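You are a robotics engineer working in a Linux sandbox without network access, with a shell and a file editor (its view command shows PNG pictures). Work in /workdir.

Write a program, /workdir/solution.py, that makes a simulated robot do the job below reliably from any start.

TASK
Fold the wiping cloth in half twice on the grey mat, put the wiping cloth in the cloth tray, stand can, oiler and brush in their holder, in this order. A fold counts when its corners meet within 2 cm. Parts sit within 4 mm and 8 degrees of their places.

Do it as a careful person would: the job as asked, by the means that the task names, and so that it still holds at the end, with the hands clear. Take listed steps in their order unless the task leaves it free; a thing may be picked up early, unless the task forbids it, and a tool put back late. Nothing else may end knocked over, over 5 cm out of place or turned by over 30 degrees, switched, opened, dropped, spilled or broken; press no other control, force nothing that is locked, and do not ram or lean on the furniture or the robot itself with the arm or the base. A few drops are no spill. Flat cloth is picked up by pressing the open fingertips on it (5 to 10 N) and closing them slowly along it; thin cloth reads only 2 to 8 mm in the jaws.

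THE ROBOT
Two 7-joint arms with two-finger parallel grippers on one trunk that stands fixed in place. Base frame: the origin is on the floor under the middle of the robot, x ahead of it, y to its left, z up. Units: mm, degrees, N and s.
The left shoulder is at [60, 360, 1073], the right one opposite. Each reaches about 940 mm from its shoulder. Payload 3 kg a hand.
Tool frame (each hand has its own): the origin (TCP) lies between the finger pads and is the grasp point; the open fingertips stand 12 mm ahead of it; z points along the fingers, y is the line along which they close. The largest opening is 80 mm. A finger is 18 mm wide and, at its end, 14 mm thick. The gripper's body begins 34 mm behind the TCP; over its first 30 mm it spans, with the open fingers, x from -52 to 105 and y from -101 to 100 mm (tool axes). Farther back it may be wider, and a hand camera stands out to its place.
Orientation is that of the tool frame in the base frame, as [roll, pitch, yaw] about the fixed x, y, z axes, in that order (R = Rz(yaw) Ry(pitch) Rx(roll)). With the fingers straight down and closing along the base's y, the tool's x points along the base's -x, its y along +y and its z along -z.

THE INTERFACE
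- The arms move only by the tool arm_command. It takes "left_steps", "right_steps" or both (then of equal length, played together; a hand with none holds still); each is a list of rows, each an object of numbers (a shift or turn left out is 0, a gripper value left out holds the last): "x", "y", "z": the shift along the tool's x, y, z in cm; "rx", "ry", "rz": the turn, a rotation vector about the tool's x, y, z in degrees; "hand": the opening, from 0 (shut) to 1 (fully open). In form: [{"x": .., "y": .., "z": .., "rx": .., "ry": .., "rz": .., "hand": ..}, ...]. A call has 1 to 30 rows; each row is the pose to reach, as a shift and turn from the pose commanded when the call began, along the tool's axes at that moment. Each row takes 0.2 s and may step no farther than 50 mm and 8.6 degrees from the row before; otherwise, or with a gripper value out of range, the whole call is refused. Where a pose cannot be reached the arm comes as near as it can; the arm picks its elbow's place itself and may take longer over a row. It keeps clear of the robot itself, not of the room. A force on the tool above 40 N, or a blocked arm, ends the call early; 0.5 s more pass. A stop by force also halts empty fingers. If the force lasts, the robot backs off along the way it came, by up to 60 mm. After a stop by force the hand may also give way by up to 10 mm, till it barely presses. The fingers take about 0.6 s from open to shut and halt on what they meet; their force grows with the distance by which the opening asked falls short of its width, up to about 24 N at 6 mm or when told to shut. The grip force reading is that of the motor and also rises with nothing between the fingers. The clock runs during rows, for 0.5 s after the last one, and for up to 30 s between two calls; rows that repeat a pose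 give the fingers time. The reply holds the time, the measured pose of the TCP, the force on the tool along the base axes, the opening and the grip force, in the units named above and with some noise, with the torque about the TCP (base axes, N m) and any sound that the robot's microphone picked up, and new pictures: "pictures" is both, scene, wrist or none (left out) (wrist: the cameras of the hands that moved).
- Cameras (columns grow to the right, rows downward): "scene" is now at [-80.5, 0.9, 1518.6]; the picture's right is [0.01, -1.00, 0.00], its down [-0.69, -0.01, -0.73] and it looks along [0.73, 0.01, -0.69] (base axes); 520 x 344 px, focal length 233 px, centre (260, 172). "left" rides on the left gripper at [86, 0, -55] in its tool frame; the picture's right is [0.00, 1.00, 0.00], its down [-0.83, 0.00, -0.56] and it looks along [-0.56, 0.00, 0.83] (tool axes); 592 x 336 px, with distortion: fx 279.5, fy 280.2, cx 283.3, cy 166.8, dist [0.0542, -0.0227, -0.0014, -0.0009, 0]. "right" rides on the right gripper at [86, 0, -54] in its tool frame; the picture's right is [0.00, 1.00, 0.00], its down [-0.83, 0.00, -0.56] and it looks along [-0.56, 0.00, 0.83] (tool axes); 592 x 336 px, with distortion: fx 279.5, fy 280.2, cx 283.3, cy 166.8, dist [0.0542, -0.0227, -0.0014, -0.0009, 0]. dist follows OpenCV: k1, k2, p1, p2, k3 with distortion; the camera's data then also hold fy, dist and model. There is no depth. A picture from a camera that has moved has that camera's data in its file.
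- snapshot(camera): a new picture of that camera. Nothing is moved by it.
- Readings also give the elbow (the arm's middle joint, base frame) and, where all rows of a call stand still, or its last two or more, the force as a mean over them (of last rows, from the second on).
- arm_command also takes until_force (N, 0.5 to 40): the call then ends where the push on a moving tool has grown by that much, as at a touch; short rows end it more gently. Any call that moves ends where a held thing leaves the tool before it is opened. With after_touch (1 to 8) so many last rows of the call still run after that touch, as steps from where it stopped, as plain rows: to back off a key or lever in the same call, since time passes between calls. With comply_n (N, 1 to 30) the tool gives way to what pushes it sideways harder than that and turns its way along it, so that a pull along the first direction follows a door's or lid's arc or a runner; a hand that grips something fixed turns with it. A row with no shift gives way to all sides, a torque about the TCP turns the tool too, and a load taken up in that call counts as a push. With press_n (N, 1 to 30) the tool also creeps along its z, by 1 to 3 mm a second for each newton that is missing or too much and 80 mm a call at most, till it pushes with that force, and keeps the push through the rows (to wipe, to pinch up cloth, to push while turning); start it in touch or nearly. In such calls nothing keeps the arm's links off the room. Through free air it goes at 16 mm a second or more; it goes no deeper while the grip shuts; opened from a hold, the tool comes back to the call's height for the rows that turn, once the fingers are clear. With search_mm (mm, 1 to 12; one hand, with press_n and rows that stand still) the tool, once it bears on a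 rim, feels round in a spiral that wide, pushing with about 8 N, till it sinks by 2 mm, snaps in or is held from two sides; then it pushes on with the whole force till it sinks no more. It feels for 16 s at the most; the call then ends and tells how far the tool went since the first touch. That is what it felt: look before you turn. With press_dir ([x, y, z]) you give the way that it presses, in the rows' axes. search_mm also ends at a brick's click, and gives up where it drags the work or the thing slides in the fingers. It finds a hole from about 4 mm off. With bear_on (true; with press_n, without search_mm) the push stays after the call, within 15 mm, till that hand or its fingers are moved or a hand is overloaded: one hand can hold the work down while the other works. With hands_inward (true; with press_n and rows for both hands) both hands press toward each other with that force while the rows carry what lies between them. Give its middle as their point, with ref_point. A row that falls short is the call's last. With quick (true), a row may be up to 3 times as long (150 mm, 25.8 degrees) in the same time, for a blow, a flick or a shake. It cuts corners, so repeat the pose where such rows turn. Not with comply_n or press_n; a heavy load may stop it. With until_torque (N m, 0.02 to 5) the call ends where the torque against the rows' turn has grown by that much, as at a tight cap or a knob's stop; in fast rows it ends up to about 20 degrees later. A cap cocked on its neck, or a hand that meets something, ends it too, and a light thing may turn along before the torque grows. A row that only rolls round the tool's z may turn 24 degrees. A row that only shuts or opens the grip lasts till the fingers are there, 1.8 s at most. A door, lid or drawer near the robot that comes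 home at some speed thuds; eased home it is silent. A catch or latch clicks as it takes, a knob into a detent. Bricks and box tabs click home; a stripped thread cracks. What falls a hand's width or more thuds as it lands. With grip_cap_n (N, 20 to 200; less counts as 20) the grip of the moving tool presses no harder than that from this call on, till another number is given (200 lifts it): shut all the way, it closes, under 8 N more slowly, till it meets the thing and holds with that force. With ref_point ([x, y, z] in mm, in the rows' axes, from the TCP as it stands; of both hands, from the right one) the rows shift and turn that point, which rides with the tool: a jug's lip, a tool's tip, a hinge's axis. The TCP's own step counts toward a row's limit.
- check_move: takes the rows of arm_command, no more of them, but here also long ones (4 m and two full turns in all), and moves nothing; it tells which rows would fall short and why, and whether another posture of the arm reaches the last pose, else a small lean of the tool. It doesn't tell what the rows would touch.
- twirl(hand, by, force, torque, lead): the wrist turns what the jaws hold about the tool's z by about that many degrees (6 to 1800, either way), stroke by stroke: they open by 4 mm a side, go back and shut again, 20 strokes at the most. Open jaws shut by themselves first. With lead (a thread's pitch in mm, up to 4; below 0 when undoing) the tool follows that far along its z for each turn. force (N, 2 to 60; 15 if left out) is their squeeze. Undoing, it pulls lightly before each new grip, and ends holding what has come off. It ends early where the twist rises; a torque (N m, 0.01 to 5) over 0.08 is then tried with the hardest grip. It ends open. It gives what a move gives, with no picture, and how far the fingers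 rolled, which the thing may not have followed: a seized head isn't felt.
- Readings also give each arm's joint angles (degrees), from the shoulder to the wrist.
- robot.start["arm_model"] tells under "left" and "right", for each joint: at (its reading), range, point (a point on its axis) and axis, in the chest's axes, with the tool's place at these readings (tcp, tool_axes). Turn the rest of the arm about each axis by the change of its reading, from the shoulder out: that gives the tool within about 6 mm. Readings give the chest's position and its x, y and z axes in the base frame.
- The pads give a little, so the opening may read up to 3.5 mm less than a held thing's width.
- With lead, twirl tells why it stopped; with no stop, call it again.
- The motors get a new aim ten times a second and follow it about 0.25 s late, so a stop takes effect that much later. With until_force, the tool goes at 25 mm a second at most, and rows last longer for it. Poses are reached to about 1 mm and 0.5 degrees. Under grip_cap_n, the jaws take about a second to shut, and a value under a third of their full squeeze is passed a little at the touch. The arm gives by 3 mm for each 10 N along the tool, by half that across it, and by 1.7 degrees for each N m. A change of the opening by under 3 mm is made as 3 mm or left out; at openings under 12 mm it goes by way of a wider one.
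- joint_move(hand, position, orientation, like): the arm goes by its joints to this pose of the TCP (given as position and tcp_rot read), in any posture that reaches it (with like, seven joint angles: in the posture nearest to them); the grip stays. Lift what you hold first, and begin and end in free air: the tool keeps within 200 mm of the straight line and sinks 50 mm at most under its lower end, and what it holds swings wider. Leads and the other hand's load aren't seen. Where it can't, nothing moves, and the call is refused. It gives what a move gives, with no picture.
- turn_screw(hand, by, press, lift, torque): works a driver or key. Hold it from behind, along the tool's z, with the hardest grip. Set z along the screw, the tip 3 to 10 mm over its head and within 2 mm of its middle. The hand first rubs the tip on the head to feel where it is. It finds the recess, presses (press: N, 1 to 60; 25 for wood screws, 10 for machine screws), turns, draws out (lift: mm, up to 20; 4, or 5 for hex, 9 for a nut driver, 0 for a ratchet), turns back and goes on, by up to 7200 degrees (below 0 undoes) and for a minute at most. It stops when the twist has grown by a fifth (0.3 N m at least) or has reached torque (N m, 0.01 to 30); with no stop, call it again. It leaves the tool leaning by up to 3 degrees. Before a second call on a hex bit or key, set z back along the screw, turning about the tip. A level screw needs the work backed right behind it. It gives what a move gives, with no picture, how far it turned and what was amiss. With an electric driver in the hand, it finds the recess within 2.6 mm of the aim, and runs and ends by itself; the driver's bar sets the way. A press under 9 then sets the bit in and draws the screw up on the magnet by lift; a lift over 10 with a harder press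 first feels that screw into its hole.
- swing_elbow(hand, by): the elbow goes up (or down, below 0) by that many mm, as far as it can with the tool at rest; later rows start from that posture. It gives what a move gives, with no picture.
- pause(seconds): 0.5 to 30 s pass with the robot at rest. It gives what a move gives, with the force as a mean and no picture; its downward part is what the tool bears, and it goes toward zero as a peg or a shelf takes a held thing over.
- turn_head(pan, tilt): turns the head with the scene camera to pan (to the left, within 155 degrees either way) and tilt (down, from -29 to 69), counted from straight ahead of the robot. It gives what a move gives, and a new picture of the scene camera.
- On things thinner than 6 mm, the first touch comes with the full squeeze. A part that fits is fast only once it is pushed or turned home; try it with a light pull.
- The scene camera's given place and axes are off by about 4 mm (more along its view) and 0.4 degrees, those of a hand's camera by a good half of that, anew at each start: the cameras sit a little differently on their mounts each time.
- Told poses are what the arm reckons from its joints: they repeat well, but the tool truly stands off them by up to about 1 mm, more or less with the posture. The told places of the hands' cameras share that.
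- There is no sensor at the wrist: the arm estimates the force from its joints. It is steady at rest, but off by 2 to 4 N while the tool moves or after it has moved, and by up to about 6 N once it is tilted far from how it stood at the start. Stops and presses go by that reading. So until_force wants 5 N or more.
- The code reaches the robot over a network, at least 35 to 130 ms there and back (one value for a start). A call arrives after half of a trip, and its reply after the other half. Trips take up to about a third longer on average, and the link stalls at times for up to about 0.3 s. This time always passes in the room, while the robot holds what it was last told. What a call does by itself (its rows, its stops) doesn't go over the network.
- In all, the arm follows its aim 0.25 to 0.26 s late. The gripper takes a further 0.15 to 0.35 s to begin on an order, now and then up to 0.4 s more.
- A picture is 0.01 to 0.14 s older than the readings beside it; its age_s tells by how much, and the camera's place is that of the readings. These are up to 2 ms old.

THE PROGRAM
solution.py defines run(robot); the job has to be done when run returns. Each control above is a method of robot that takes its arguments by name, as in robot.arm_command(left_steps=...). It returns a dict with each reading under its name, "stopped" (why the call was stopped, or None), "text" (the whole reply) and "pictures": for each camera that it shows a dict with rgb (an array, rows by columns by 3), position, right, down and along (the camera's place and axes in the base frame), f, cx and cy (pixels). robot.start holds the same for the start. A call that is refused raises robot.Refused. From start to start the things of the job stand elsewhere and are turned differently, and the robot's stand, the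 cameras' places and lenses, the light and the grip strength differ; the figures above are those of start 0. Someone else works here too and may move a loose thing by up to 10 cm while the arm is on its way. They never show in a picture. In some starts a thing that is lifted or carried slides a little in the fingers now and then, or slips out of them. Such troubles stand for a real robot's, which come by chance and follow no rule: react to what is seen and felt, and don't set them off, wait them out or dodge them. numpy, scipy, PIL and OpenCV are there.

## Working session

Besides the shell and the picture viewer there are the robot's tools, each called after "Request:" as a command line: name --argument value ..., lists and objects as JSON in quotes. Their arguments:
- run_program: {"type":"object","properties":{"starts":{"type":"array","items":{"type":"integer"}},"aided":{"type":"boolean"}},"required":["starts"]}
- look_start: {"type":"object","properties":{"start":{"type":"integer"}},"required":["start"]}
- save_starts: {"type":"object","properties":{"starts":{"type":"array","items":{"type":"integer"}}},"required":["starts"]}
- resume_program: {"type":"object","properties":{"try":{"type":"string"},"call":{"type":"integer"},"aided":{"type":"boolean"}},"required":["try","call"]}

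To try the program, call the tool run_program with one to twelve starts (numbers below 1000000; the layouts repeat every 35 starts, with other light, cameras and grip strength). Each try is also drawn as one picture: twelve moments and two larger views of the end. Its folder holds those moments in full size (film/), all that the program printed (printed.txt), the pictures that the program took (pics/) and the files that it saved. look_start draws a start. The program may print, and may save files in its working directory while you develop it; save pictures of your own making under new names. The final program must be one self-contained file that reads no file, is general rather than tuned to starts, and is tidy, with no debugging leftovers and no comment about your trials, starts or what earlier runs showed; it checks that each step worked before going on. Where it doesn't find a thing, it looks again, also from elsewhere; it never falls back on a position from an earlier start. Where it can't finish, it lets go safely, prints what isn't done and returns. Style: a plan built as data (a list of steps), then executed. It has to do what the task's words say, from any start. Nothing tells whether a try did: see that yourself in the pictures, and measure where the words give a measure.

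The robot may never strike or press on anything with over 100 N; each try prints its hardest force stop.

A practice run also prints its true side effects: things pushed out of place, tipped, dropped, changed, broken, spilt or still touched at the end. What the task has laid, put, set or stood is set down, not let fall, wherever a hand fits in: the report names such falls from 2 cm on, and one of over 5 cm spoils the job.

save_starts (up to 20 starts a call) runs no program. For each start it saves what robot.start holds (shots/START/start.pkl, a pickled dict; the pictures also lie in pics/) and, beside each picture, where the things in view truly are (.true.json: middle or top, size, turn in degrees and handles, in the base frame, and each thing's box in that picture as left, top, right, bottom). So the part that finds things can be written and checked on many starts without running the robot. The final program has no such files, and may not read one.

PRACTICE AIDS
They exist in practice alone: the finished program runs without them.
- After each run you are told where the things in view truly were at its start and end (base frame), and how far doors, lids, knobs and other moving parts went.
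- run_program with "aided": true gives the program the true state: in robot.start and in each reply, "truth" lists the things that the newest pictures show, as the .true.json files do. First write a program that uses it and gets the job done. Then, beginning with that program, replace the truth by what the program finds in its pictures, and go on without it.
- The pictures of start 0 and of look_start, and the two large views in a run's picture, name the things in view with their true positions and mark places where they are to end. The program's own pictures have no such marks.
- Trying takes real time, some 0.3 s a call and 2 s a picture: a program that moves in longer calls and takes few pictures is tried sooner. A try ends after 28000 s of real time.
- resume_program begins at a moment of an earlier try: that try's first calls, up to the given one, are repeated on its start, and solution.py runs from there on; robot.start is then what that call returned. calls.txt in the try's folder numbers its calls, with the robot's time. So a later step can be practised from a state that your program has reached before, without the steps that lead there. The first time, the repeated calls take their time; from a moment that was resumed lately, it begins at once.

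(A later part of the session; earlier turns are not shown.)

```bash
cd /workdir; ls; ls src dev; wc -l src/*.py; cat dev/mk2.sh
```

```text
dev
pics
runs
shots
solution.py
src
start0
survey.py
dev:
cam.py
col.py
dbg.py
e1.py
e10.py
e11.py
e12.py
e13.py
e14.py
e15.py
e16.py
e17.py
e18.py
e19.py
e2.py
e20.py
e21.py
e22.py
e23.py
e24.py
e25.py
e26.py
e27.py
e28.py
e3.py
e30.py
e31.py
e32.py
e33.py
e4.py
e5.py
e6.py
e7.py
e8.py
e9.py
f2.py
film.py
film2.py
grid.py
ids.py
k0.py
k1.py
k2.py
last.py
lib.py
lib0.py
lib1.py
m1.py
m2.py
m3.py
mk.sh
mk2.sh
mock.py
mont.py
reach.py
res.py
src_bak_040
summ.py
t1.py
t10.py
t10a.py
t11.py
t12.py
t2.py
t3.py
t4.py
t5.py
t6.py
t7.py
t8.py
t9.py
tail.py
top.py

src:
a_base.py
b_arms.py
c_vision.py
d_tools.py
e_job.py
f_cloth.py
g_stand.py
h_plan.py
   75 src/a_base.py
  119 src/b_arms.py
  161 src/c_vision.py
  142 src/d_tools.py
  216 src/e_job.py
  258 src/f_cloth.py
  341 src/g_stand.py
   49 src/h_plan.py
 1361 total
#!/bin/bash
cd /workdir/src; cat [a-h]_*.py > ../solution.py; cd ../dev; for f in "$@"; do cat $f >> ../solution.py; done
mkdir -p /tmp/pf; cd /tmp/pf; python -m pyflakes /workdir/solution.py 2>&1 | grep -v "No module"; python -c "
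import runpy; g=runpy.run_path('/workdir/solution.py'); print('ok',g['run'].__name__)"
```

```bash
cd /workdir; cat src/a_base.py src/b_arms.py
```

```text
"""Fold the wiping cloth twice, put it in its tray, stand can, oiler and brush in their holder.

Lengths are in mm, angles in degrees, places in the robot's base frame.
"""
import itertools
import re
from dataclasses import dataclass, replace

import cv2
import numpy as np
from scipy.ndimage import gaussian_filter1d, map_coordinates
from scipy.optimize import least_squares
from scipy.spatial.transform import Rotation

HANDS = ("left", "right")
SIDE = {"left": 1, "right": -1}
UP = np.array([0.0, 0.0, 1.0])
FINGERS_DOWN = np.diag([-1.0, 1.0, -1.0])
FULL_OPENING = 80.0
FINGER_WIDTH = 18.0
TIP = 12.0  # the fingertips stand this far ahead of the TCP


class Failed(Exception):
    """A step did not work."""


class Slipped(Failed):
    """A carried tool left the fingers."""


# ---------------------------------------------------------------- geometry

def vec(*values):
    return np.array(values, float)


def norm(v):
    return np.linalg.norm(v, axis=-1)


def unit(v):
    return v / norm(v)[..., None]


def heading(v):
    return np.degrees(np.arctan2(v[1], v[0]))


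def towards(angle):
    return vec(np.cos(np.radians(angle)), np.sin(np.radians(angle)))


def at_height(xy, z):
    xy = np.asarray(xy, float)[..., :2]
    return np.concatenate([xy, np.broadcast_to(z, xy.shape[:-1])[..., None]], axis=-1)


def pose(xy, z, yaw=0.0, lean=0.0, roll=0.0):
    """A hand pose. At yaw 0 the hand's camera is on the robot's side and the jaws close along y;
    lean tips the hand toward its camera, roll swings the fingertips to its left."""
    return vec(xy[0], xy[1], z, yaw, lean, roll)


def tool_axes(p):
    return Rotation.from_euler("ZYX", [p[3], -p[4], p[5]], degrees=True).as_matrix() @ FINGERS_DOWN


def shifted(p, by):
    return p + np.r_[by, np.zeros(6 - len(by))]


def raised(p, by):
    return shifted(p, by * UP)


# ---------------------------------------------------------------- moving the arms

def in_steps(goals, step, turn):
    """The poses after the first, with more put between so that no step is too long."""
    result = []
    for a, b in zip(goals, goals[1:]):
        count = max(norm((b - a)[:, :3]).max() / step, abs(b - a)[:, 3:].sum(-1).max() / turn)
        result.extend(np.linspace(a, b, max(1, int(np.ceil(count - 0.04))) + 1)[1:])
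    return result


class Arms:
    """Moves the hands along straight lines between poses and keeps the newest readings."""

    def __init__(self, robot):
        self.robot = robot
        self.readings = dict(robot.start)
        self.tool_width = None  # of the tool that the right hand carries
        self.aim = {h: pose((0, 0), 0) for h in HANDS}  # the pose that each hand was last told
        self.aim = {h: self.where(h) for h in HANDS}
        chest = vec(*robot.start["chest position"])
        self.shoulder = {h: chest + robot.start["arm_model"][h]["point"][0] for h in HANDS}

    def where(self, hand):
        rotation = Rotation.from_euler("xyz", self.readings[hand + "_tcp_rot"], degrees=True).as_matrix()
        yaw, pitch, roll = Rotation.from_matrix(rotation @ FINGERS_DOWN).as_euler("ZYX", degrees=True)
        yaw += 360 * round((self.aim[hand][3] - yaw) / 360)
        return vec(*self.readings[hand + "_position"], yaw, -pitch, roll)

    def opening(self, hand):
        return self.readings[hand + "_opening"]

    def grip_force(self, hand):
        return self.readings[hand + "_grasp_force"]

    def holds(self, hand):
        return self.grip_force(hand) > 2.5 and self.opening(hand) > 1.5

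    def reaches(self, hand, p):
        """Whether the wrist is within the arm's length and its last joint within its range."""
        along = tool_axes(p)[:, 2]
        arm = p[:3] - 210 * along - self.shoulder[hand]
        wrist = arm - 88 * unit(arm - (arm @ along) * along)
        return norm(wrist) < 702 and -105 < (heading(arm) - p[3]) * SIDE[hand] < 190

    def row(self, hand, goal, opening):
        inverse = tool_axes(self.aim[hand]).T
        shift = inverse @ (goal[:3] - self.aim[hand][:3]) / 10
        turn = Rotation.from_matrix(inverse @ tool_axes(goal)).as_rotvec(degrees=True)
        row = dict(zip(("x", "y", "z", "rx", "ry", "rz"), map(float, [*shift, *turn])))
        if opening is not None:
            row["hand"] = float(np.clip(opening / FULL_OPENING, 0, 1))
        return row

    def command(self, goals, openings, **options):
        """One arm_command. Returns how many rows ran and why it stopped, or None."""
        reply = self.robot.arm_command(**{h + "_steps": [self.row(h, *row) for row in zip(poses, openings)]
                                          for h, poses in goals.items()}, **options)
        self.readings.update(reply)
        stop, short = reply["stopped"], "out of reach" in reply["text"]
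        at_row = re.search(r"row (\d+)", reply["text"] if short else stop or "")
        done = int(np.clip(int(at_row.group(1)), 1, len(openings))) if at_row else len(openings)
        for hand, poses in goals.items():
            self.aim[hand] = poses[done - 1].copy()
            miss = self.where(hand) - self.aim[hand]
            self.aim[hand] += miss * (1 if stop or short or options or norm(miss[:3]) > 2 else 0.3)
        if self.tool_width and (self.opening("right") < self.tool_width - 5 or "left the tool" in (stop or "")):
            raise Slipped("it slipped out of the fingers")
        if short:
            raise Failed("a pose is out of the arm's reach")
        return done, stop

    def move(self, paths, opening=None, step=40.0, turn=7.5, rest=0, **options):
        """Takes each hand through its poses, all in step. Returns True where a guarded move
        (until_force) ended at a touch; any other stop by force fails."""
        hands = list(paths)
        goals = np.stack([np.atleast_2d(paths[h]) for h in hands], axis=1)
        goals = [*goals, *[goals[-1]] * rest]
        while goals:
            goals = in_steps([np.array([self.aim[h] for h in hands]), *goals], step, turn)
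            size = int(np.ceil(len(goals) / np.ceil(len(goals) / 30)))
            done, stop = self.command(dict(zip(hands, np.stack(goals[:size], axis=1))), [opening] * size, **options)
            goals = goals[done:]
            if stop and "left the tool" not in stop:
                if "until_force" in options:
                    return True
                raise Failed(f"the arm was stopped ({stop})")
        return False

    def lift(self, hands, by, **options):
        return self.move({h: raised(self.aim[h], by) for h in hands}, **options)

    def swing(self, hand, goal, posture):
        """Takes a hand through free air by its joints, to end with them as near to posture as may be.
        Where no way is found, it tries again from nearer the goal."""
        turn = Rotation.from_matrix(tool_axes(goal)).as_euler("xyz", degrees=True).tolist()
        for _ in range(6):
            try:
                reply = self.robot.joint_move(hand=hand, position=goal[:3].tolist(), orientation=turn, like=list(posture))
            except self.robot.Refused:
                self.move({hand: shifted(self.aim[hand], (goal - self.aim[hand])[:3] / 4 + 15 * UP)})
                continue
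            self.readings.update(reply)
            self.aim[hand] = goal.copy()
            if not reply["stopped"] and norm(self.where(hand)[:3] - goal[:3]) < 4:
                return
            self.aim[hand] = self.where(hand)
            if reply["stopped"]:
                break
        raise Failed("the arm finds no way to its next posture")

    def jaws(self, hands, openings, **options):
        """Runs the jaws through the openings with the hands at rest."""
        openings = list(openings)
        while openings:
            done, stop = self.command({h: [self.aim[h]] * len(openings) for h in hands}, openings, **options)
            openings = openings[done:] if stop and "left the tool" in stop else []
```

```bash
cd /workdir; cat src/c_vision.py src/d_tools.py
```

```text
# ---------------------------------------------------------------- pictures

# How strongly a pixel shows a colour; each is linear across an edge.
COLOURS = {
    "light": lambda r, g, b: (r + g + b) / 3,
    "blue": lambda r, g, b: b - r,
    "red": lambda r, g, b: r - 1.25 * np.maximum(g, b),
    "green": lambda r, g, b: g - np.maximum(r, b),
    "yellow": lambda r, g, b: np.minimum(r, g) - 1.35 * b,
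    "wood": lambda r, g, b: 3 * np.minimum(r - g, g - b),
    "shade": lambda r, g, b: 255 - r,
}
FINGER_ROW = 238  # a hand's camera shows its own fingers below this row


class View:
    """A picture and the camera that took it. mount corrects the camera's told place and axes."""

    def __init__(self, picture, mount=None):
        self.rgb = picture["rgb"].astype(np.float32)[:None if mount is None else FINGER_ROW]
        self.mount = np.zeros(6) if mount is None else mount
        self.told_place = vec(*picture["position"])
        self.told_axes = Rotation.from_matrix(np.transpose([picture[k] for k in ("right", "down", "along")]))
        self.focal = vec(picture["f"], picture.get("fy", picture["f"]))
        self.middle = vec(picture["cx"], picture["cy"])
        self.dist = picture.get("dist", [0.0] * 5)

    def frame(self, mount=None):
        mount = self.mount if mount is None else mount
        axes = self.told_axes * Rotation.from_rotvec(mount[3:], degrees=True)
        return self.told_place + self.told_axes.apply(mount[:3]), axes.as_matrix()

    def project(self, points, mount=None):
        place, axes = self.frame(mount)
        local = (points - place) @ axes
        x, y = np.moveaxis(local[..., :2] / np.maximum(local[..., 2:], 1.0), -1, 0)
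        k1, k2, p1, p2, k3 = self.dist
        r2 = np.minimum(x * x + y * y, 2.0)
        scale = 1 + r2 * (k1 + r2 * (k2 + r2 * k3))
        bent = np.stack([x * scale + 2 * p1 * x * y + p2 * (r2 + 2 * x * x),
                         y * scale + 2 * p2 * x * y + p1 * (r2 + 2 * y * y)], axis=-1)
        return bent * self.focal + self.middle

    def strength(self, colour):
        return COLOURS[colour](*np.moveaxis(self.rgb, -1, 0))

    def mask(self, colour):
        """From 0 to 1: how surely each pixel has the colour, whatever the light."""
        brightest = self.rgb.max(-1)
        if colour == "black":
            return np.clip((55 - brightest) / 20, 0, 1)
        if colour == "light":
            return np.clip((self.rgb[..., 2] - 85) / 50, 0, 1)
        return np.clip((self.strength(colour) / (brightest + 10) - 0.2) / 0.25, 0, 1)

    def sample(self, image, points, mount=None):
        """The image's values where the points show; NaN for points out of view."""
        pixels = self.project(points, mount)
        return map_coordinates(image, np.moveaxis(pixels[..., ::-1], -1, 0), order=1, cval=np.nan)


# An outline is an array of three rows: points, the way along it, and the way out of the shape.

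def line(start, end, outward, count):
    points = np.linspace(start, end, count)
    return np.stack(np.broadcast_arrays(points, unit(end - start), outward))


def arc(centre, radius, a, b, angles, outward=None):
    cos, sin = np.cos(angles)[:, None], np.sin(angles)[:, None]
    radial = a * cos + b * sin
    return np.stack(np.broadcast_arrays(centre + radius * radial, b * cos - a * sin,
                                        radial if outward is None else outward))


def flat_circle(centre, radius):
    return arc(centre, radius, vec(1, 0, 0), vec(0, 1, 0), np.linspace(0, 2 * np.pi, 40, endpoint=False))


def rectangle(centre, size, angle):
    sides = []
    for k in range(4):
        out, along = at_height(towards(angle + 90 * k), 0), at_height(towards(angle + 90 * k + 90), 0)
        middle, half = centre + out * size[k % 2] / 2, 0.44 * size[1 - k % 2]
        sides.append(line(middle - half * along, middle + half * along, out, 24))
    return np.hstack(sides)


def find_edges(view, image, outline, reach, mount):
    """Looks across the outline, up to reach, for where the image falls most steeply. Returns which
    points are in view, which have an edge, and for those the plane through it in the camera's axes."""
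    points, along, outward = outline
    place, axes = view.frame(mount)
    across = unit(np.cross(along, points - place))
    across *= np.where((across * outward).sum(-1) < 0, -1, 1)[:, None]
    pixel = norm(points - place)[:, None] / view.focal[0]
    offsets = np.maximum(reach, 3 * pixel) * np.linspace(-1, 1, 49)
    values = view.sample(image, points[:, None] + offsets[..., None] * across[:, None], mount)
    in_view = np.isfinite(values).all(1)
    fall = -gaussian_filter1d(np.nan_to_num(values), 3.0, order=1, mode="nearest") * pixel / np.diff(offsets[:, :2])
    steepest = fall.argmax(1)
    found = in_view & (steepest > 3) & (steepest < 45) & (fall.max(1) > 2.5)
    weights = np.maximum(fall - 0.6 * fall.max(1, keepdims=True), 0) * (abs(np.arange(49) - steepest[:, None]) < 9)
    offset = (weights * offsets).sum(1) / (weights.sum(1) + 1e-9)
    planes = unit(np.cross(along, points + offset[:, None] * across - place)) @ axes
    return in_view, found, (planes / pixel)[found]


def fit_outline(views, shapes, guess, spread, reaches=(8, 4, 2), with_mount=False):
    """Adjusts the values of a model until its outlines lie on the edges in the views.
    shapes(values, camera place) gives {colour: outline}; spread is how far each guess may be off.
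    With with_mount the last six values correct the camera's mount.
    Returns the values and the share of the outline that lies on an edge."""
    values = guess = np.array(guess, float)

    def misses(v, matches):
        result = []
        for view, edges in zip(views, matches):
            place, axes = view.frame(v[-6:] if with_mount else None)
            for colour, outline in shapes(v, place).items():
                _, found, planes = edges[colour]
                result.append((((outline[0][found] - place) @ axes) * planes).sum(-1))
        return np.concatenate(result)

    def cost(v, matches, tolerance):
        miss = misses(v, matches) / tolerance
        return np.r_[np.sign(miss) * np.sqrt(np.log1p(miss * miss)) * tolerance, 2 * (v - guess) / spread]

    for reach in reaches:
        mount = values[-6:] if with_mount else None
        matches = [{colour: find_edges(view, view.strength(colour), outline, reach, mount)
                    for colour, outline in shapes(values, view.frame(mount)[0]).items()} for view in views]
        values = least_squares(cost, values, args=(matches, reach / 3), x_scale=spread, max_nfev=15).x
    in_view = sum(edges[0].sum() for match in matches for edges in match.values())
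    return values, (abs(misses(values, matches)) < 1.2).sum() / max(in_view, 20)


def floor_grid(centre, half, step):
    ticks = np.arange(-half, half + step / 2, step)
    return np.asarray(centre)[:2] + np.stack(np.meshgrid(ticks, ticks, indexing="ij"), axis=-1)


def search_outline(view, image, outlines, z, centre, half, step):
    """Slides flat outlines over a level plane round centre to where the image is highest just inside
    and lowest just outside. Returns the place, the index of the best outline and its contrast."""
    size = int(max(abs(o[0]).max() for o in outlines) / step) + 4
    grid = floor_grid(centre, (half // step + size) * step, step)
    plan = view.sample(image, at_height(grid, z))
    count = len(plan) - 2 * size

    def under(points):
        return np.stack([plan[i:i + count, j:j + count] for i, j in np.rint(points[:, :2] / step).astype(int) + size])

    scores = []
    for points, _, outward in outlines:
        contrast = np.nan_to_num(under(points - 2 * step * outward) - under(points + 2 * step * outward))
        scores.append(np.sort(contrast, axis=0)[:3 * len(points) // 4].mean(0))
    k, i, j = np.unravel_index(np.argmax(scores), np.shape(scores))
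    return grid[i + size, j + size], k, scores[k][i, j]


# ---------------------------------------------------------------- the three tools

@dataclass(frozen=True)
class Tool:
    """A round tool that stands on its foot. Its place is a pair: the foot's middle and the axis."""
    name: str
    profile: tuple  # (height, radius) from the foot up
    bands: tuple    # (from, to, colour); the first band has the colour that marks the tool
    grip: float     # height at which the fingers take it
    hole: float     # radius of its hole in the holder ...
    seat: float     # ... and how far that lies from the holder's middle

    @property
    def length(self):
        return self.profile[-1][0]

    @property
    def colour(self):
        return self.bands[0][2]

    def radius(self, height):
        return np.interp(height, *zip(*self.profile))

    def sunk(self, depth):
        """The tool with just those colours that show over a hole so deep."""
        return replace(self, bands=tuple((max(low, depth), high, c) for low, high, c in self.bands if high > depth))

    def surface(self, foot, axis=UP):
        heights = np.linspace(0, self.length, 14)[:, None, None]
        a = unit(np.cross(axis, vec(1, 0, 0) if abs(axis[0]) < 0.7 else vec(0, 1, 0)))
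        rim = arc(0, 1, a, np.cross(axis, a), np.linspace(0, 2 * np.pi, 12, endpoint=False))[0]
        return (foot + heights * axis + self.radius(heights) * rim).reshape(-1, 3)

    def outline(self, foot, axis, camera):
        """The borders of its marking colour as seen from a camera."""
        side = unit(np.cross(axis, camera - foot))
        near = np.cross(side, axis)
        distance, level = (camera - foot) @ near, (camera - foot) @ axis
        parts = []
        for low, high, colour in self.bands:
            if colour != self.colour:
                continue
            radius = self.radius((low + high) / 2)
            graze = min(radius / distance, 0.9)
            for sign in (-1, 1):
                out = graze * near + sign * np.sqrt(1 - graze ** 2) * side
                parts.append(line(foot + (low + 3) * axis + radius * out, foot + (high - 3) * axis + radius * out,
                                  out, int(high - low) // 3))
            for height, sign in ((low, -1), (high, 1)):
                face_shows = not 4 < height < self.length - 4 and sign * (level - height) > 0
                if sign < 0 or high == self.bands[0][1] or high > self.length - 4:
                    parts.append(arc(foot + height * axis, radius, -near if face_shows else near, side,
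                                     np.linspace(-1, 1, 13), sign * axis))
        return np.hstack(parts)

    def likeness(self, views, feet, axes):
        """For many places at once: how well the colours in the views fit the tool standing there."""
        total = 0
        for view in views:
            side = unit(np.cross(axes, view.frame()[0] - feet))[:, None]
            near = np.cross(side, axes[:, None])
            marked = view.mask(self.colour)
            for low, high, colour in self.bands:
                heights = np.linspace(low + 3, high - 3, max(2, int(high - low) // 15))[:, None]
                middle, radius = feet[:, None] + heights * axes[:, None], self.radius(heights)
                mask = marked if colour == self.colour else (view.mask(colour) - marked) / 2
                for sign in (-1, 1):
                    score = np.nan_to_num(view.sample(mask, middle + radius * (0.8 * near + sign * 0.6 * side)))
                    score -= np.nan_to_num(view.sample(marked, middle + sign * (radius + 4) * side)) / 2
                    total = total + score.sum(1) / (2 * len(views))
        return total / sum(max(2, int(high - low) // 15) * (1 if colour == self.colour else 0.5)
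                           for low, high, colour in self.bands)


CAN = Tool("can", ((0, 20), (89, 20), (96, 17.3), (125, 17.3)),
           ((3, 89, "red"), (89, 96, "light"), (96, 123, "red")), 110, 21, 51.5)
OILER = Tool("oiler", ((0, 14), (60, 14), (70, 8), (82, 8), (85, 2.5), (104, 1)),
             ((29.5, 59.5, "green"), (0, 29, "light"), (60, 69, "light"), (70, 82, "green")), 83, 15, -8.5)
BRUSH = Tool("brush", ((0, 9.7), (70, 9.7), (71, 8.5), (88, 8.5), (110, 11), (118, 10)),
             ((0.5, 69.6, "yellow"), (88, 118, "black")), 89, 11, -58.1)
TOOLS = (CAN, OILER, BRUSH)


def fit_tool(tool, views, foot, axis, spread, reaches=(8, 4, 2)):
    """Refines a tool's place. spread: how far its grip point may be off along x, y, z, and its tilt."""
    def place(v):
        turned = Rotation.from_rotvec(v[3:], degrees=True).apply(axis)
        return v[:3] - tool.grip * turned, turned

    values, share = fit_outline(views, lambda v, camera: {tool.colour: tool.outline(*place(v), camera)},
                                np.r_[foot + tool.grip * axis, 0, 0, 0], vec(*spread, spread[3], spread[3]), reaches)
    return (*place(values), share)


def search_tool(tool, views, region):
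    """Looks for a tool in any posture whose marking colour shows at some of the region's points."""
    votes = sum(np.nan_to_num(v.sample(v.mask(tool.colour), region)) > 0.5 for v in views)
    if votes.max() < 2:
        return None
    spots = region[votes >= max(2, np.percentile(votes[votes >= 2], 70))]
    spots = spots[np.linspace(0, len(spots) - 1, 250).astype(int)]
    random, found = np.random.default_rng(0), []
    for rises in ((90,), (0,), (-20, 20, 40, 65)):  # standing, lying, leaning
        postures = np.array([np.r_[towards(a) * towards(e)[0], towards(e)[1]] for e in rises for a in range(0, 360, 12)])
        axes = np.tile(postures, (len(spots), 1))
        feet = np.repeat(spots, len(postures), axis=0) - np.mean(tool.bands[0][:2]) * axes
        for spread in (9, 6, 3):
            best = np.tile(tool.likeness(views, feet, axes).argsort()[-40:], 20)
            feet = feet[best] + random.normal(0, spread, (len(best), 3))
            axes = unit(axes[best] + random.normal(0, spread / 200, (len(best), 3)))
        best = tool.likeness(views, feet, axes).argmax()
        foot, axis, share = fit_tool(tool, views, feet[best], axes[best], (20, 20, 20, 20), (10, 7, 4, 2))
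        likeness = tool.likeness(views, foot[None], axis[None])[0]
        if share > 0.5 and likeness > 0.27:
            found.append((share + likeness, (foot, axis)))
    return max(found, key=lambda fit: fit[0])[1] if found else None


# The hand as boxes in its tool frame: (x from, to, half width in y, z from, to).
HAND_BOXES = ((-21, 21, 102, -100, -34), (-53, 0, 18, -82, -46), (20, 70, 10, -95, -55),
              (66, 106, 18, -75, -36), (-60, 60, 60, -230, -95))


def finger_boxes(opening):
    return (-9, 9, opening / 2 + 14, -8, TIP), (-11, 11, opening / 2 + 26, -34, -8)


def room(p, opening, points):
    """The least distance from the points to the hand at a pose; with no opening, to its body alone."""
    local = (points - p[:3]) @ tool_axes(p)
    least = np.inf
    for x0, x1, half, z0, z1 in HAND_BOXES + (finger_boxes(opening) if opening else ()):
        outside = np.maximum(vec(x0, -half, z0) - local, local - vec(x1, half, z1))
        least = min(least, norm(np.maximum(outside, 0)).min())
    return least


def lowest(p, boxes):
    corners = [c for x0, x1, half, z0, z1 in boxes for c in itertools.product((x0, x1), (-half, half), (z0, z1))]
    return p[2] + (np.array(corners) @ tool_axes(p)[2]).min()
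```

```bash
cd /workdir; cat src/e_job.py src/f_cloth.py
```

```text
# ---------------------------------------------------------------- what is known of the bench

BENCH_HEIGHT = 740.0  # the usual height of a bench; the fingertips feel the true one
MAT_SIZE = (404.0, 430.0)
TRAY_SIZE, TRAY_HEIGHT = (220.0, 220.0), 30.0
HOLDER_SIZE, HOLDER_HEIGHT, HOLE_DEPTH = (60.0, 160.0), 36.0, 30.0
CLEAR = 165.0  # a TCP this far over the bench passes over everything on it
HIGH = 230.0   # from this far up an arm may swing by its joints
ELBOW_UP = (0, -2, 0, 127, 0, 55, 0)  # joint angles
CAMERA = vec(86, 0, -55)  # a hand's camera in its tool frame ...
SIGHT = vec(-0.415, 0, 0.91)  # ... and the middle of what it sees past the fingers
MOUNT_SPREAD = (1.0, 1.0, 2.0, 0.1, 0.1, 0.1)


@dataclass
class Patch:
    """A level rectangle."""
    centre: np.ndarray
    angle: float
    size: tuple

    def spot(self, x, y):
        return self.centre + x * towards(self.angle) + y * towards(self.angle + 90)

    def local(self, points):
        return (points[..., :2] - self.centre) @ np.transpose([towards(self.angle), towards(self.angle + 90)])

    def margin(self, points):
        """How far inside the points are; below zero outside."""
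        return (vec(*self.size) / 2 - abs(self.local(points))).min(-1)

    def rim(self, top):
        corners = [self.spot(*vec(*self.size) * signs / 2) for signs in ((1, 1), (1, -1), (-1, -1), (-1, 1))]
        return at_height(np.linspace(corners, np.roll(corners, 1, axis=0), 40).reshape(-1, 2), top)

    def block(self, top):
        return np.vstack([Patch(self.centre, self.angle, (width, self.size[1])).rim(top)
                          for width in (self.size[0], self.size[0] / 3)])


class Job:
    """The robot and what it has found so far."""

    def __init__(self, robot):
        self.robot = robot
        self.arms = Arms(robot)
        self.mounts = {h: np.zeros(6) for h in HANDS}
        self.z = BENCH_HEIGHT
        self.mat = self.tray = self.holder = self.cloth = None
        self.front = None  # its centre is where the mat's right side would meet the bench's front edge
        self.holes = {}   # tool: middle of its hole
        self.places = {}  # tool: (foot, axis)
        self.homes = []   # where tools have stood on the bench

    def scene(self, pan, tilt):
        return View(self.robot.turn_head(pan=pan, tilt=tilt)["pictures"]["scene"])

    def picture(self, hand):
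        return View(self.robot.snapshot(camera=hand)["pictures"][hand], self.mounts[hand])

    def travel(self, goals, opening=None, rest=0):
        """Takes hands up, across and down to their goals."""
        paths = {}
        for hand, goal in goals.items():
            here = self.arms.aim[hand]
            paths[hand] = [raised(p, max(0, self.z + CLEAR - p[2])) for p in (here, goal)] + [goal]
        self.arms.move(paths, opening, rest=rest)

    def park(self, *hands):
        """Takes hands out of the way and their elbows back up."""
        arms = self.arms
        for hand in hands:
            goal = pose(arms.shoulder[hand][:2] + (390, 70 * SIDE[hand]), self.z + 310)
            if norm(goal - arms.aim[hand]) > 5:
                if arms.aim[hand][2] < self.z + HIGH - 5:
                    self.travel({hand: goal})
                arms.swing(hand, goal, ELBOW_UP)

    def set_down(self, hands):
        """Lowers hands until what they hold is borne, and opens them."""
        arms = self.arms
        arms.lift(hands, self.z + 18 - min(arms.aim[h][2] for h in hands), step=3, until_force=5)
        arms.jaws(hands, [max(map(arms.opening, hands)) + 18] * 4)

    def look(self, hand, target, yaw, lean, distance):
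        """A picture of a point from that distance, or from as near to that pose as the arm reaches."""
        for turn, pull in itertools.product(range(0, 91, 15), range(0, 400, 10)):
            goal = pose((0, 0), 0, yaw - SIDE[hand] * turn, lean)
            goal[:3] = target - tool_axes(goal) @ (CAMERA + distance * SIGHT)
            goal[2] = max(goal[2], self.z + CLEAR)
            goal = shifted(goal, pull * unit(self.arms.shoulder[hand][:2] - goal[:2]))
            if self.arms.reaches(hand, goal):
                self.travel({hand: goal}, rest=2)
                return self.picture(hand)
        raise Failed("no pose to look from")


# ---------------------------------------------------------------- steps: the survey

def survey_bench(job):
    """Rough places of mat, tray and holder from the head's camera."""
    job.park(*HANDS)
    wanted = {"mat": ("light", MAT_SIZE, 0, 6), "tray": ("light", TRAY_SIZE, TRAY_HEIGHT, 5),
              "holder": ("wood", HOLDER_SIZE, HOLDER_HEIGHT - 6, 5)}
    for pan, tilt in ((0, 45), (-20, 50), (20, 50)):
        view = job.scene(pan, tilt)
        for name, (colour, size, height, step) in list(wanted.items()):
            angles = np.arange(-42, 43, 6)
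            centre, k, contrast = search_outline(view, view.mask(colour), [rectangle(0, size, a) for a in angles],
                                                 job.z + height, (750, 0), 360, step)
            if contrast > 0.25:
                setattr(job, name, Patch(centre, angles[k], size))
                del wanted[name]
        if not wanted:
            return
    raise Failed("cannot see the " + " or the ".join(wanted))


def fit_mat(job, views, height_spread):
    """Fits the mat's edges, and with them its height and the left camera's mount. False where they do not fit."""
    mat = job.mat
    values, share = fit_outline(views, lambda v, _: {"light": rectangle(v[:3], v[4:6], v[3])},
                                np.r_[mat.centre, job.z, mat.angle, mat.size, np.zeros(6)],
                                np.r_[30, 30, height_spread, 30, 30, 30, MOUNT_SPREAD], (36, 20, 8, 4, 2), with_mount=True)
    if share > 0.6:
        job.mat, job.z = Patch(values[:2], values[3], tuple(values[4:6])), values[2]
        job.mounts["left"][:] = values[-6:]
    return share > 0.6


def feel_height(job):
    """Touches the mat's near border with the left fingertips."""
    job.travel({"left": pose(job.mat.spot(12 - job.mat.size[0] / 2, 0), job.z + TIP + 12, job.mat.angle)}, 20, rest=1)
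    if not job.arms.lift(["left"], -24, step=1.2, until_force=5):
        raise Failed("the fingertips do not feel the mat")
    job.z = job.arms.where("left")[2] - TIP


def measure_mat(job):
    """Measures the mat from several sides, and its height by touch."""
    mat = job.mat
    sights = ((-40, 0, 0, -10, 450), (-130, -130, 50, 10, 330), (-130, -130, 0, 20, 330),
              (-150, -100, -165, -20, 350), (-60, -80, -90, 0, 380))  # point on the mat, yaw, lean, distance
    for turn in (0, 20, 35):
        views = [job.look("left", at_height(mat.spot(x, y), job.z), mat.angle + yaw + turn, lean, distance)
                 for x, y, yaw, lean, distance in sights]
        if fit_mat(job, views, 30):
            feel_height(job)
            if fit_mat(job, views, 0.1):
                return
    raise Failed("cannot make out the mat's edges")


def measure_holder(job):
    """Measures the holes from several sides, and with them the right camera's mount."""
    def holes(v):
        return {t: at_height(v[:2] + t.seat * towards(v[3] + 90), v[2]) for t in TOOLS}

    def rims(v, _):
        return {"shade": np.hstack([flat_circle(middle, t.hole) for t, middle in holes(v).items()])}

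    top = job.z + HOLDER_HEIGHT
    job.park("left")
    for turn in (0, -20, -35):
        first = job.look("right", at_height(job.holder.centre, top), turn, -5, 300)
        widest, narrowest = (search_outline(first, -np.log(first.rgb[..., 0] + 10), [flat_circle(0, t.hole)], top,
                                            job.holder.centre, 100, 1)[0] for t in (CAN, BRUSH))
        middle = at_height(widest - CAN.seat * unit(widest - narrowest + 1e-6), top)
        views = [job.look("right", middle, yaw + turn, lean, distance)
                 for yaw, lean, distance in ((-60, 10, 250), (0, 20, 220), (90, 20, 220), (170, -20, 230))]
        values, share = fit_outline([first, *views], rims, np.r_[middle, heading(widest - narrowest) - 90, np.zeros(6)],
                                    np.r_[30, 30, 0.5, 30, MOUNT_SPREAD], (7, 4, 2), with_mount=True)
        if share > 0.7:
            job.holder, job.holes = Patch(values[:2], values[3], HOLDER_SIZE), holes(values)
            job.mounts["right"][:] = values[-6:]
            return
    raise Failed("cannot make out the holder's holes")


def measure_tray(job):
    """Finds the tray's rim and fits those of its sides that stand out against the bare bench."""
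    rim = job.z + TRAY_HEIGHT
    for yaw in (0, 50, -50):
        view = job.look("right", at_height(job.tray.centre, rim), yaw, -10, 420)
        angles = np.arange(-44, 45, 2)
        centre, k, contrast = search_outline(view, view.mask("light"), [rectangle(0, TRAY_SIZE, a) for a in angles],
                                             rim, job.tray.centre, 130, 3)
        if contrast > 0.3:
            clear = job.mat.margin(rectangle(at_height(centre, rim), TRAY_SIZE, angles[k])[0]) < -35
            values, _ = fit_outline([view], lambda v, _: {"light": rectangle(at_height(v, rim), TRAY_SIZE, v[2])[:, clear]},
                                    np.r_[centre, angles[k]], vec(30, 30, 10), (26, 8, 3))
            job.tray = Patch(values[:2], values[2], TRAY_SIZE)
            return
    raise Failed("cannot make out the tray")


def feel_front_edge(job):
    """Touches the bench's front edge with the left fingertips."""
    arms, mat = job.arms, job.mat

    def before_mat(gap, height):
        return {"left": pose(mat.spot(-mat.size[0] / 2 - gap, 0), job.z + height, mat.angle)}

    job.park("right")
    for gap in (40, 70, 100):
        job.travel(before_mat(gap, 25), 0)
        if not arms.move(before_mat(gap, 0), step=5, until_force=5):
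            if not arms.move(before_mat(0, 0), step=1.4, until_force=5):
                break
            edge = mat.local(arms.where("left"))[0] + FINGER_WIDTH / 2
            job.front = Patch(mat.spot(edge, -mat.size[1] / 2), mat.angle, (0, 0))
            arms.move(before_mat(gap, 0))
            return
    raise Failed("the fingertips do not meet the edge")


# ---------------------------------------------------------------- steps: the cloth

OVERHANG = {2: 19.0, 4: 23.0}  # how far so many layers of cloth stand out over an edge without drooping much
LANE = 94.0      # how far left of the mat's right side the cloth's middle lies while it overhangs
SLANT = 52.0     # of the fingers from upright when they take an overhang
WRIST_OVER = {"left": (-45, 9, 70, 145, -145, 31, 65), "right": (17, 35, 25, 124, -130, 40, 62)}  # joint angles for that


class Cloth(Patch):
    """The cloth's outline from above. Its corners run near left, near right, far right, far left."""

    def __init__(self, corners):
        near_left, near_right, far_right, far_left = self.corners = corners
        ahead = (far_left + far_right - near_left - near_right) / 2
        across = (near_left + far_left - near_right - far_right) / 2
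        super().__init__(corners.mean(0), heading(ahead + (across[1], -across[0])), vec(norm(ahead), norm(across)))


def fit_corners(views, corners, z):
    """Lays the corners on the cloth's edges next to them. Returns them and the share of edge seen."""
    ways = [at_height(unit(np.roll(corners, k, axis=0) - corners), 0) for k in (1, -1)]

    def edges(v, _):
        return {"blue": np.hstack([line(c + 8 * along, c + 45 * along, -inward, 10) for a, b in (ways, ways[::-1])
                                   for c, along, inward in zip(at_height(v.reshape(4, 2), z), a, b)])}

    values, share = fit_outline(views, edges, corners.ravel(), np.full(8, 20.0), (8, 4, 3))
    return values.reshape(4, 2), share


def see_cloth(job, view, centre, z):
    """The cloth in a view, if any, and whether all of it shows."""
    grid = floor_grid(centre, 380, 1)
    plan = view.sample(view.mask("blue"), at_height(grid, z))
    on_bench = np.maximum(job.mat.margin(grid), job.tray.margin(grid)) > -50
    contours, _ = cv2.findContours(((plan > 0.5) & on_bench).astype(np.uint8), cv2.RETR_EXTERNAL, cv2.CHAIN_APPROX_NONE)
    contour = max(contours, key=cv2.contourArea, default=None)
    if contour is None or cv2.contourArea(contour) < 4000:
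        return None, False
    border = contour[:, 0, 1], contour[:, 0, 0]
    whole = not cv2.dilate(np.isnan(plan).astype(np.uint8), np.ones((13, 13)))[border].any()
    points = grid[border]
    angle = (cv2.minAreaRect(points.astype(np.float32))[2] - job.mat.angle + 45) % 90 - 45 + job.mat.angle
    corners = np.array([points[(points @ towards(angle + a)).argmax()] for a in (135, -135, -45, 45)])
    return Cloth(fit_corners([view], corners, z)[0] if whole else corners), whole


def find_cloth(job, centre, hand="left", height=3):
    """Looks for the cloth round a point, then farther round, until all of it is in view."""
    for yaw, distance in ((0, 500), (0, 560), (-60 * SIDE[hand], 600), (30 * SIDE[hand], 650)):
        view = job.look(hand, at_height(centre, job.z), job.mat.angle + yaw, -15, distance)
        cloth, whole = see_cloth(job, view, centre, job.z + height)
        if whole:
            job.cloth = cloth
            return cloth
        centre = cloth.centre if cloth else job.mat.centre
    raise Failed("cannot find the cloth")


def cloth_unmoved(job, hands):
    """Checks the cloth's place in new pictures from where the hands are. Returns its corners, or None."""
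    corners, share = fit_corners([job.picture(h) for h in hands], job.cloth.corners, job.z + 3)
    return corners if share > 0.5 and norm(corners - job.cloth.corners).max() < 10 else None


def check_fold(job, centre, size):
    job.park("right")
    if abs(find_cloth(job, centre, height=5).size - size).max() > 20:
        raise Failed("the corners do not meet")


def press(job, hands, force):
    for hand in hands:
        if not job.arms.lift([hand], -28, step=4, until_force=5):
            raise Failed("the fingertips do not feel the mat")
    job.arms.jaws(hands, [None] * 4, press_n=force)


def slide_cloth(job, hold, way):
    """Presses the open left fingertips on the cloth, hold ahead of its middle, and slides it.
    way: (ahead, left, turn) for its middle, counted from the bench's front edge."""
    arms, front = job.arms, job.front
    goal = front.spot(*way[-1][:2])
    job.park("right")
    cloth = job.cloth or find_cloth(job, job.mat.centre)
    for _ in range(4):
        job.travel({"left": pose(cloth.spot(hold, 0), job.z + 28, cloth.angle)}, FULL_OPENING, rest=1)
        press(job, ["left"], 5)
        path = [pose(front.spot(ahead, left) + hold * towards(front.angle + turn), arms.aim["left"][2], front.angle + turn)
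                for ahead, left, turn in way]
        arms.move({"left": path}, step=10, turn=5, press_n=5)
        arms.lift(["left"], 45)
        before, cloth = cloth, find_cloth(job, goal)
        if norm(cloth.centre - goal) < 20 and abs(cloth.angle - front.angle) < 8:
            return
        if norm(cloth.centre - before.centre) > 10:
            way = [(*way[-1][:2], 0)]
    raise Failed("the cloth does not follow the fingertips")


def middle_grips(job, inset, height):
    """The hands' poses over the ends of the cloth's middle line, the jaws closing across that line."""
    ends = dict(zip(HANDS, (job.cloth.corners[:2] + job.cloth.corners[:1:-1]) / 2))
    across = unit(ends["left"] - ends["right"])
    angle = heading(across) - 90
    return {h: pose(ends[h] - SIDE[h] * inset * across - towards(angle), job.z + height, angle - 90 * SIDE[h])
            for h in HANDS}


def pinch_middle(job):
    """Pinches the flat cloth up at both ends of its middle line. False where it has moved or a hand misses it."""
    arms = job.arms
    job.travel(middle_grips(job, -16, 115), 40, rest=2)
    corners = cloth_unmoved(job, HANDS)
    if corners is None:
        return False
    job.cloth = Cloth(corners)
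    over, down = middle_grips(job, 14, 50), middle_grips(job, 14, 24)
    arms.move({h: [over[h], down[h]] for h in HANDS}, rest=1)
    press(job, HANDS, 7)
    arms.jaws(HANDS, np.linspace(40, 11, 9)[1:], press_n=7)
    arms.jaws(HANDS, [2.5, 2.5])
    return all(arms.grip_force(h) > 1.5 or arms.opening(h) > 2.9 for h in HANDS)


def let_go(job, hands, opening, *shifts):
    job.arms.jaws(hands, [opening] * 3)
    job.arms.move({h: [shifted(job.arms.aim[h], by) for by in shifts] for h in hands}, step=8)


def fold_by_middle(job, ahead, left):
    """Lifts the cloth by its middle line, so that the halves hang together, and draws it back over
    the bench's edge onto the mat until the fold is at (ahead, left)."""
    arms, front = job.arms, job.front
    for _ in range(4):
        if pinch_middle(job):
            break
        let_go(job, HANDS, 30, 60 * UP)
        job.park("right")
        find_cloth(job, job.cloth.centre)
    else:
        raise Failed("cannot pinch up the cloth")
    size = job.cloth.size * (0.5, 1)
    span = norm((arms.aim["left"] - arms.aim["right"])[:2]) + 0.5

    def both(*points):
        return {h: [pose(front.spot(x, left + SIDE[h] * span / 2), job.z + height, front.angle - 90 * SIDE[h])
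                    for x, height in points] for h in HANDS}

    arms.lift(HANDS, 70, step=15)
    hanging = size[0] + 36
    arms.move(both((front.local(job.cloth.centre)[0], hanging), (-34, hanging), (-34, size[0] / 2)), step=20, rest=2)
    arms.move(both((31, 50), (ahead - 50, 34), (ahead, 25)), step=12)
    let_go(job, HANDS, 30, at_height(5 * towards(front.angle), 60))
    check_fold(job, front.spot(ahead - size[0] / 2 + 15, left), size)


def slanted(job, frame, hand, ahead, left, height, slant, splay=0):
    """The pose with the fingertips at that point of a frame, the camera outward, and the fingers
    slanting ahead so that one pad lies over the other."""
    turns = [frame.angle - 90 * SIDE[hand], SIDE[hand] * slant, -splay]
    yaw, pitch, roll = Rotation.from_euler("ZXY", turns, degrees=True).as_euler("ZYX", degrees=True)
    p = pose(frame.spot(ahead, left), job.z + height, yaw, -pitch, roll)
    return shifted(p, -TIP * tool_axes(p)[:, 2])


def overhang(job, length):
    """How far the cloth stands out over the bench's edge; told by its far end, since the near one droops."""
    return length - job.front.local(job.cloth.corners[2:])[:, 0].mean()


def shut_on_overhang(job, lefts, splays):
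    """Brings the lower pads up under the overhang and shuts the upper ones on them.
    False where the cloth has moved or a hand misses it."""
    arms = job.arms

    def lower_pads_at(*points):
        return {h: [slanted(job, job.front, h, x + wide / 2 * towards(SLANT)[0], lefts[h],
                            height + wide / 2 * towards(SLANT)[1], SLANT, splays[h]) for x, height, wide in points]
                for h in lefts}

    entry = lower_pads_at((-45, HIGH, 0))
    for hand in lefts:
        arms.swing(hand, entry[hand][0], WRIST_OVER[hand])
    if cloth_unmoved(job, lefts) is not None:
        arms.move(lower_pads_at((-57, 180, 56), (-57, -24, 56)), 56, step=25)
        arms.move(lower_pads_at((-4, -24, 56), (-4, -2, 56)), step=6, rest=1)
        widths = np.linspace(56, 4, 12)
        arms.command(lower_pads_at(*[(-3, 3, wide) for wide in [*widths, 4, 4]]), [*widths[1:], 0, 0, 0])
        if all(arms.opening(h) > 1.5 for h in lefts):
            return True
        arms.jaws(lefts, [14] * 3)
        arms.move(lower_pads_at((-45, 30, 0), (-45, HIGH, 0)), step=15)
    return False


def take_near_end(job, length, layers, places, splays):
    """Lets the cloth's near end stand out over the bench's edge and takes all its layers by their faces.
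    places gives, for each hand, how far to the left of the end's middle."""
    for _ in range(5):
        if abs(overhang(job, length) - OVERHANG[layers]) > 5 or abs(job.cloth.angle - job.front.angle) > 3:
            slide_cloth(job, -length / 10, [(length / 2 - OVERHANG[layers], LANE, 0)])
            continue
        if "left" not in places:
            job.park("left")
        middle = job.front.local(job.cloth.corners[:2])[:, 1].mean()
        if shut_on_overhang(job, {h: middle + place for h, place in places.items()}, splays):
            return middle
        job.park(*places)
        find_cloth(job, job.cloth.centre)
    raise Failed("cannot take the cloth by its end")


def fold_by_end(job):
    """Takes the near end of the strip in both hands and lays it on the far end."""
    front, length = job.front, 2 * job.cloth.size[1] - 3
    places, splays = {h: SIDE[h] * (job.cloth.size[1] / 2 - 13) for h in HANDS}, {"left": 2, "right": 8}
    middle = take_near_end(job, length, 2, places, splays)
    flap = overhang(job, length) + 14
    far = front.local(job.cloth.corners[2:]).mean(0)
    turn = towards(job.cloth.angle - front.angle + 90)
    arc = ((0.08, 38, 50), (0.3, 68, 42), (0.57, 75, 33), (0.83, 52, 25), (1, 16, 20))  # share of the way, height, slant
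    paths = {}
    for hand, place in places.items():
        start, end = vec(0, middle + place), far + place * turn - (flap, 0)
        paths[hand] = [slanted(job, front, hand, *(start + share * (end - start)), height, slant, splays[hand])
                       for share, height, slant in arc]
    job.arms.move(paths, step=13, turn=3, rest=1)
    ahead = towards(front.angle)
    let_go(job, HANDS, 16, at_height(8 * ahead, 4), at_height(13 * ahead, 50))
    check_fold(job, job.cloth.spot(length / 4, 0), (length / 2, job.cloth.size[1]))


def put_in_tray(job):
    """Takes the folded cloth by its fold, carries it hanging from upright fingers, and draws it
    over the holder and the near rim into the tray, which keeps its layers flat and taut."""
    arms = job.arms
    job.park("left")
    measure_tray(job)
    length = job.cloth.size[0]
    middle = take_near_end(job, length, 4, {"right": 0}, {"right": 0})
    run_up = job.tray.local(job.holder.centre)[0] - 64
    up = ((0, 35, 40), (30, 80, 5), (60, length - 15, 0), (50, length + 40, 0))  # ahead, height, slant
    over = ((run_up, length + 40, 0), (run_up, length - 6, 0))
    down = ((run_up + 50, length - 20, 0), (-120, 90, 2), (-40, 52, 8), (length / 2 - 36, 22, 19))
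    for frame, left, way in ((job.front, middle, up), (job.tray, 1, over), (job.tray, 1, down)):
        arms.move({"right": [slanted(job, frame, "right", x, left, *rest) for x, *rest in way]}, step=13, turn=4, rest=1)
    ahead = towards(job.tray.angle)
    let_go(job, ["right"], 16, at_height(8 * ahead, 6), at_height(12 * ahead, 50))
    job.park("right")
    check_tray(job)


def check_tray(job):
    if job.tray.margin(find_cloth(job, job.tray.centre, "right", 12).corners).min() < 0:
        raise Failed("the cloth is not wholly in the tray")
```

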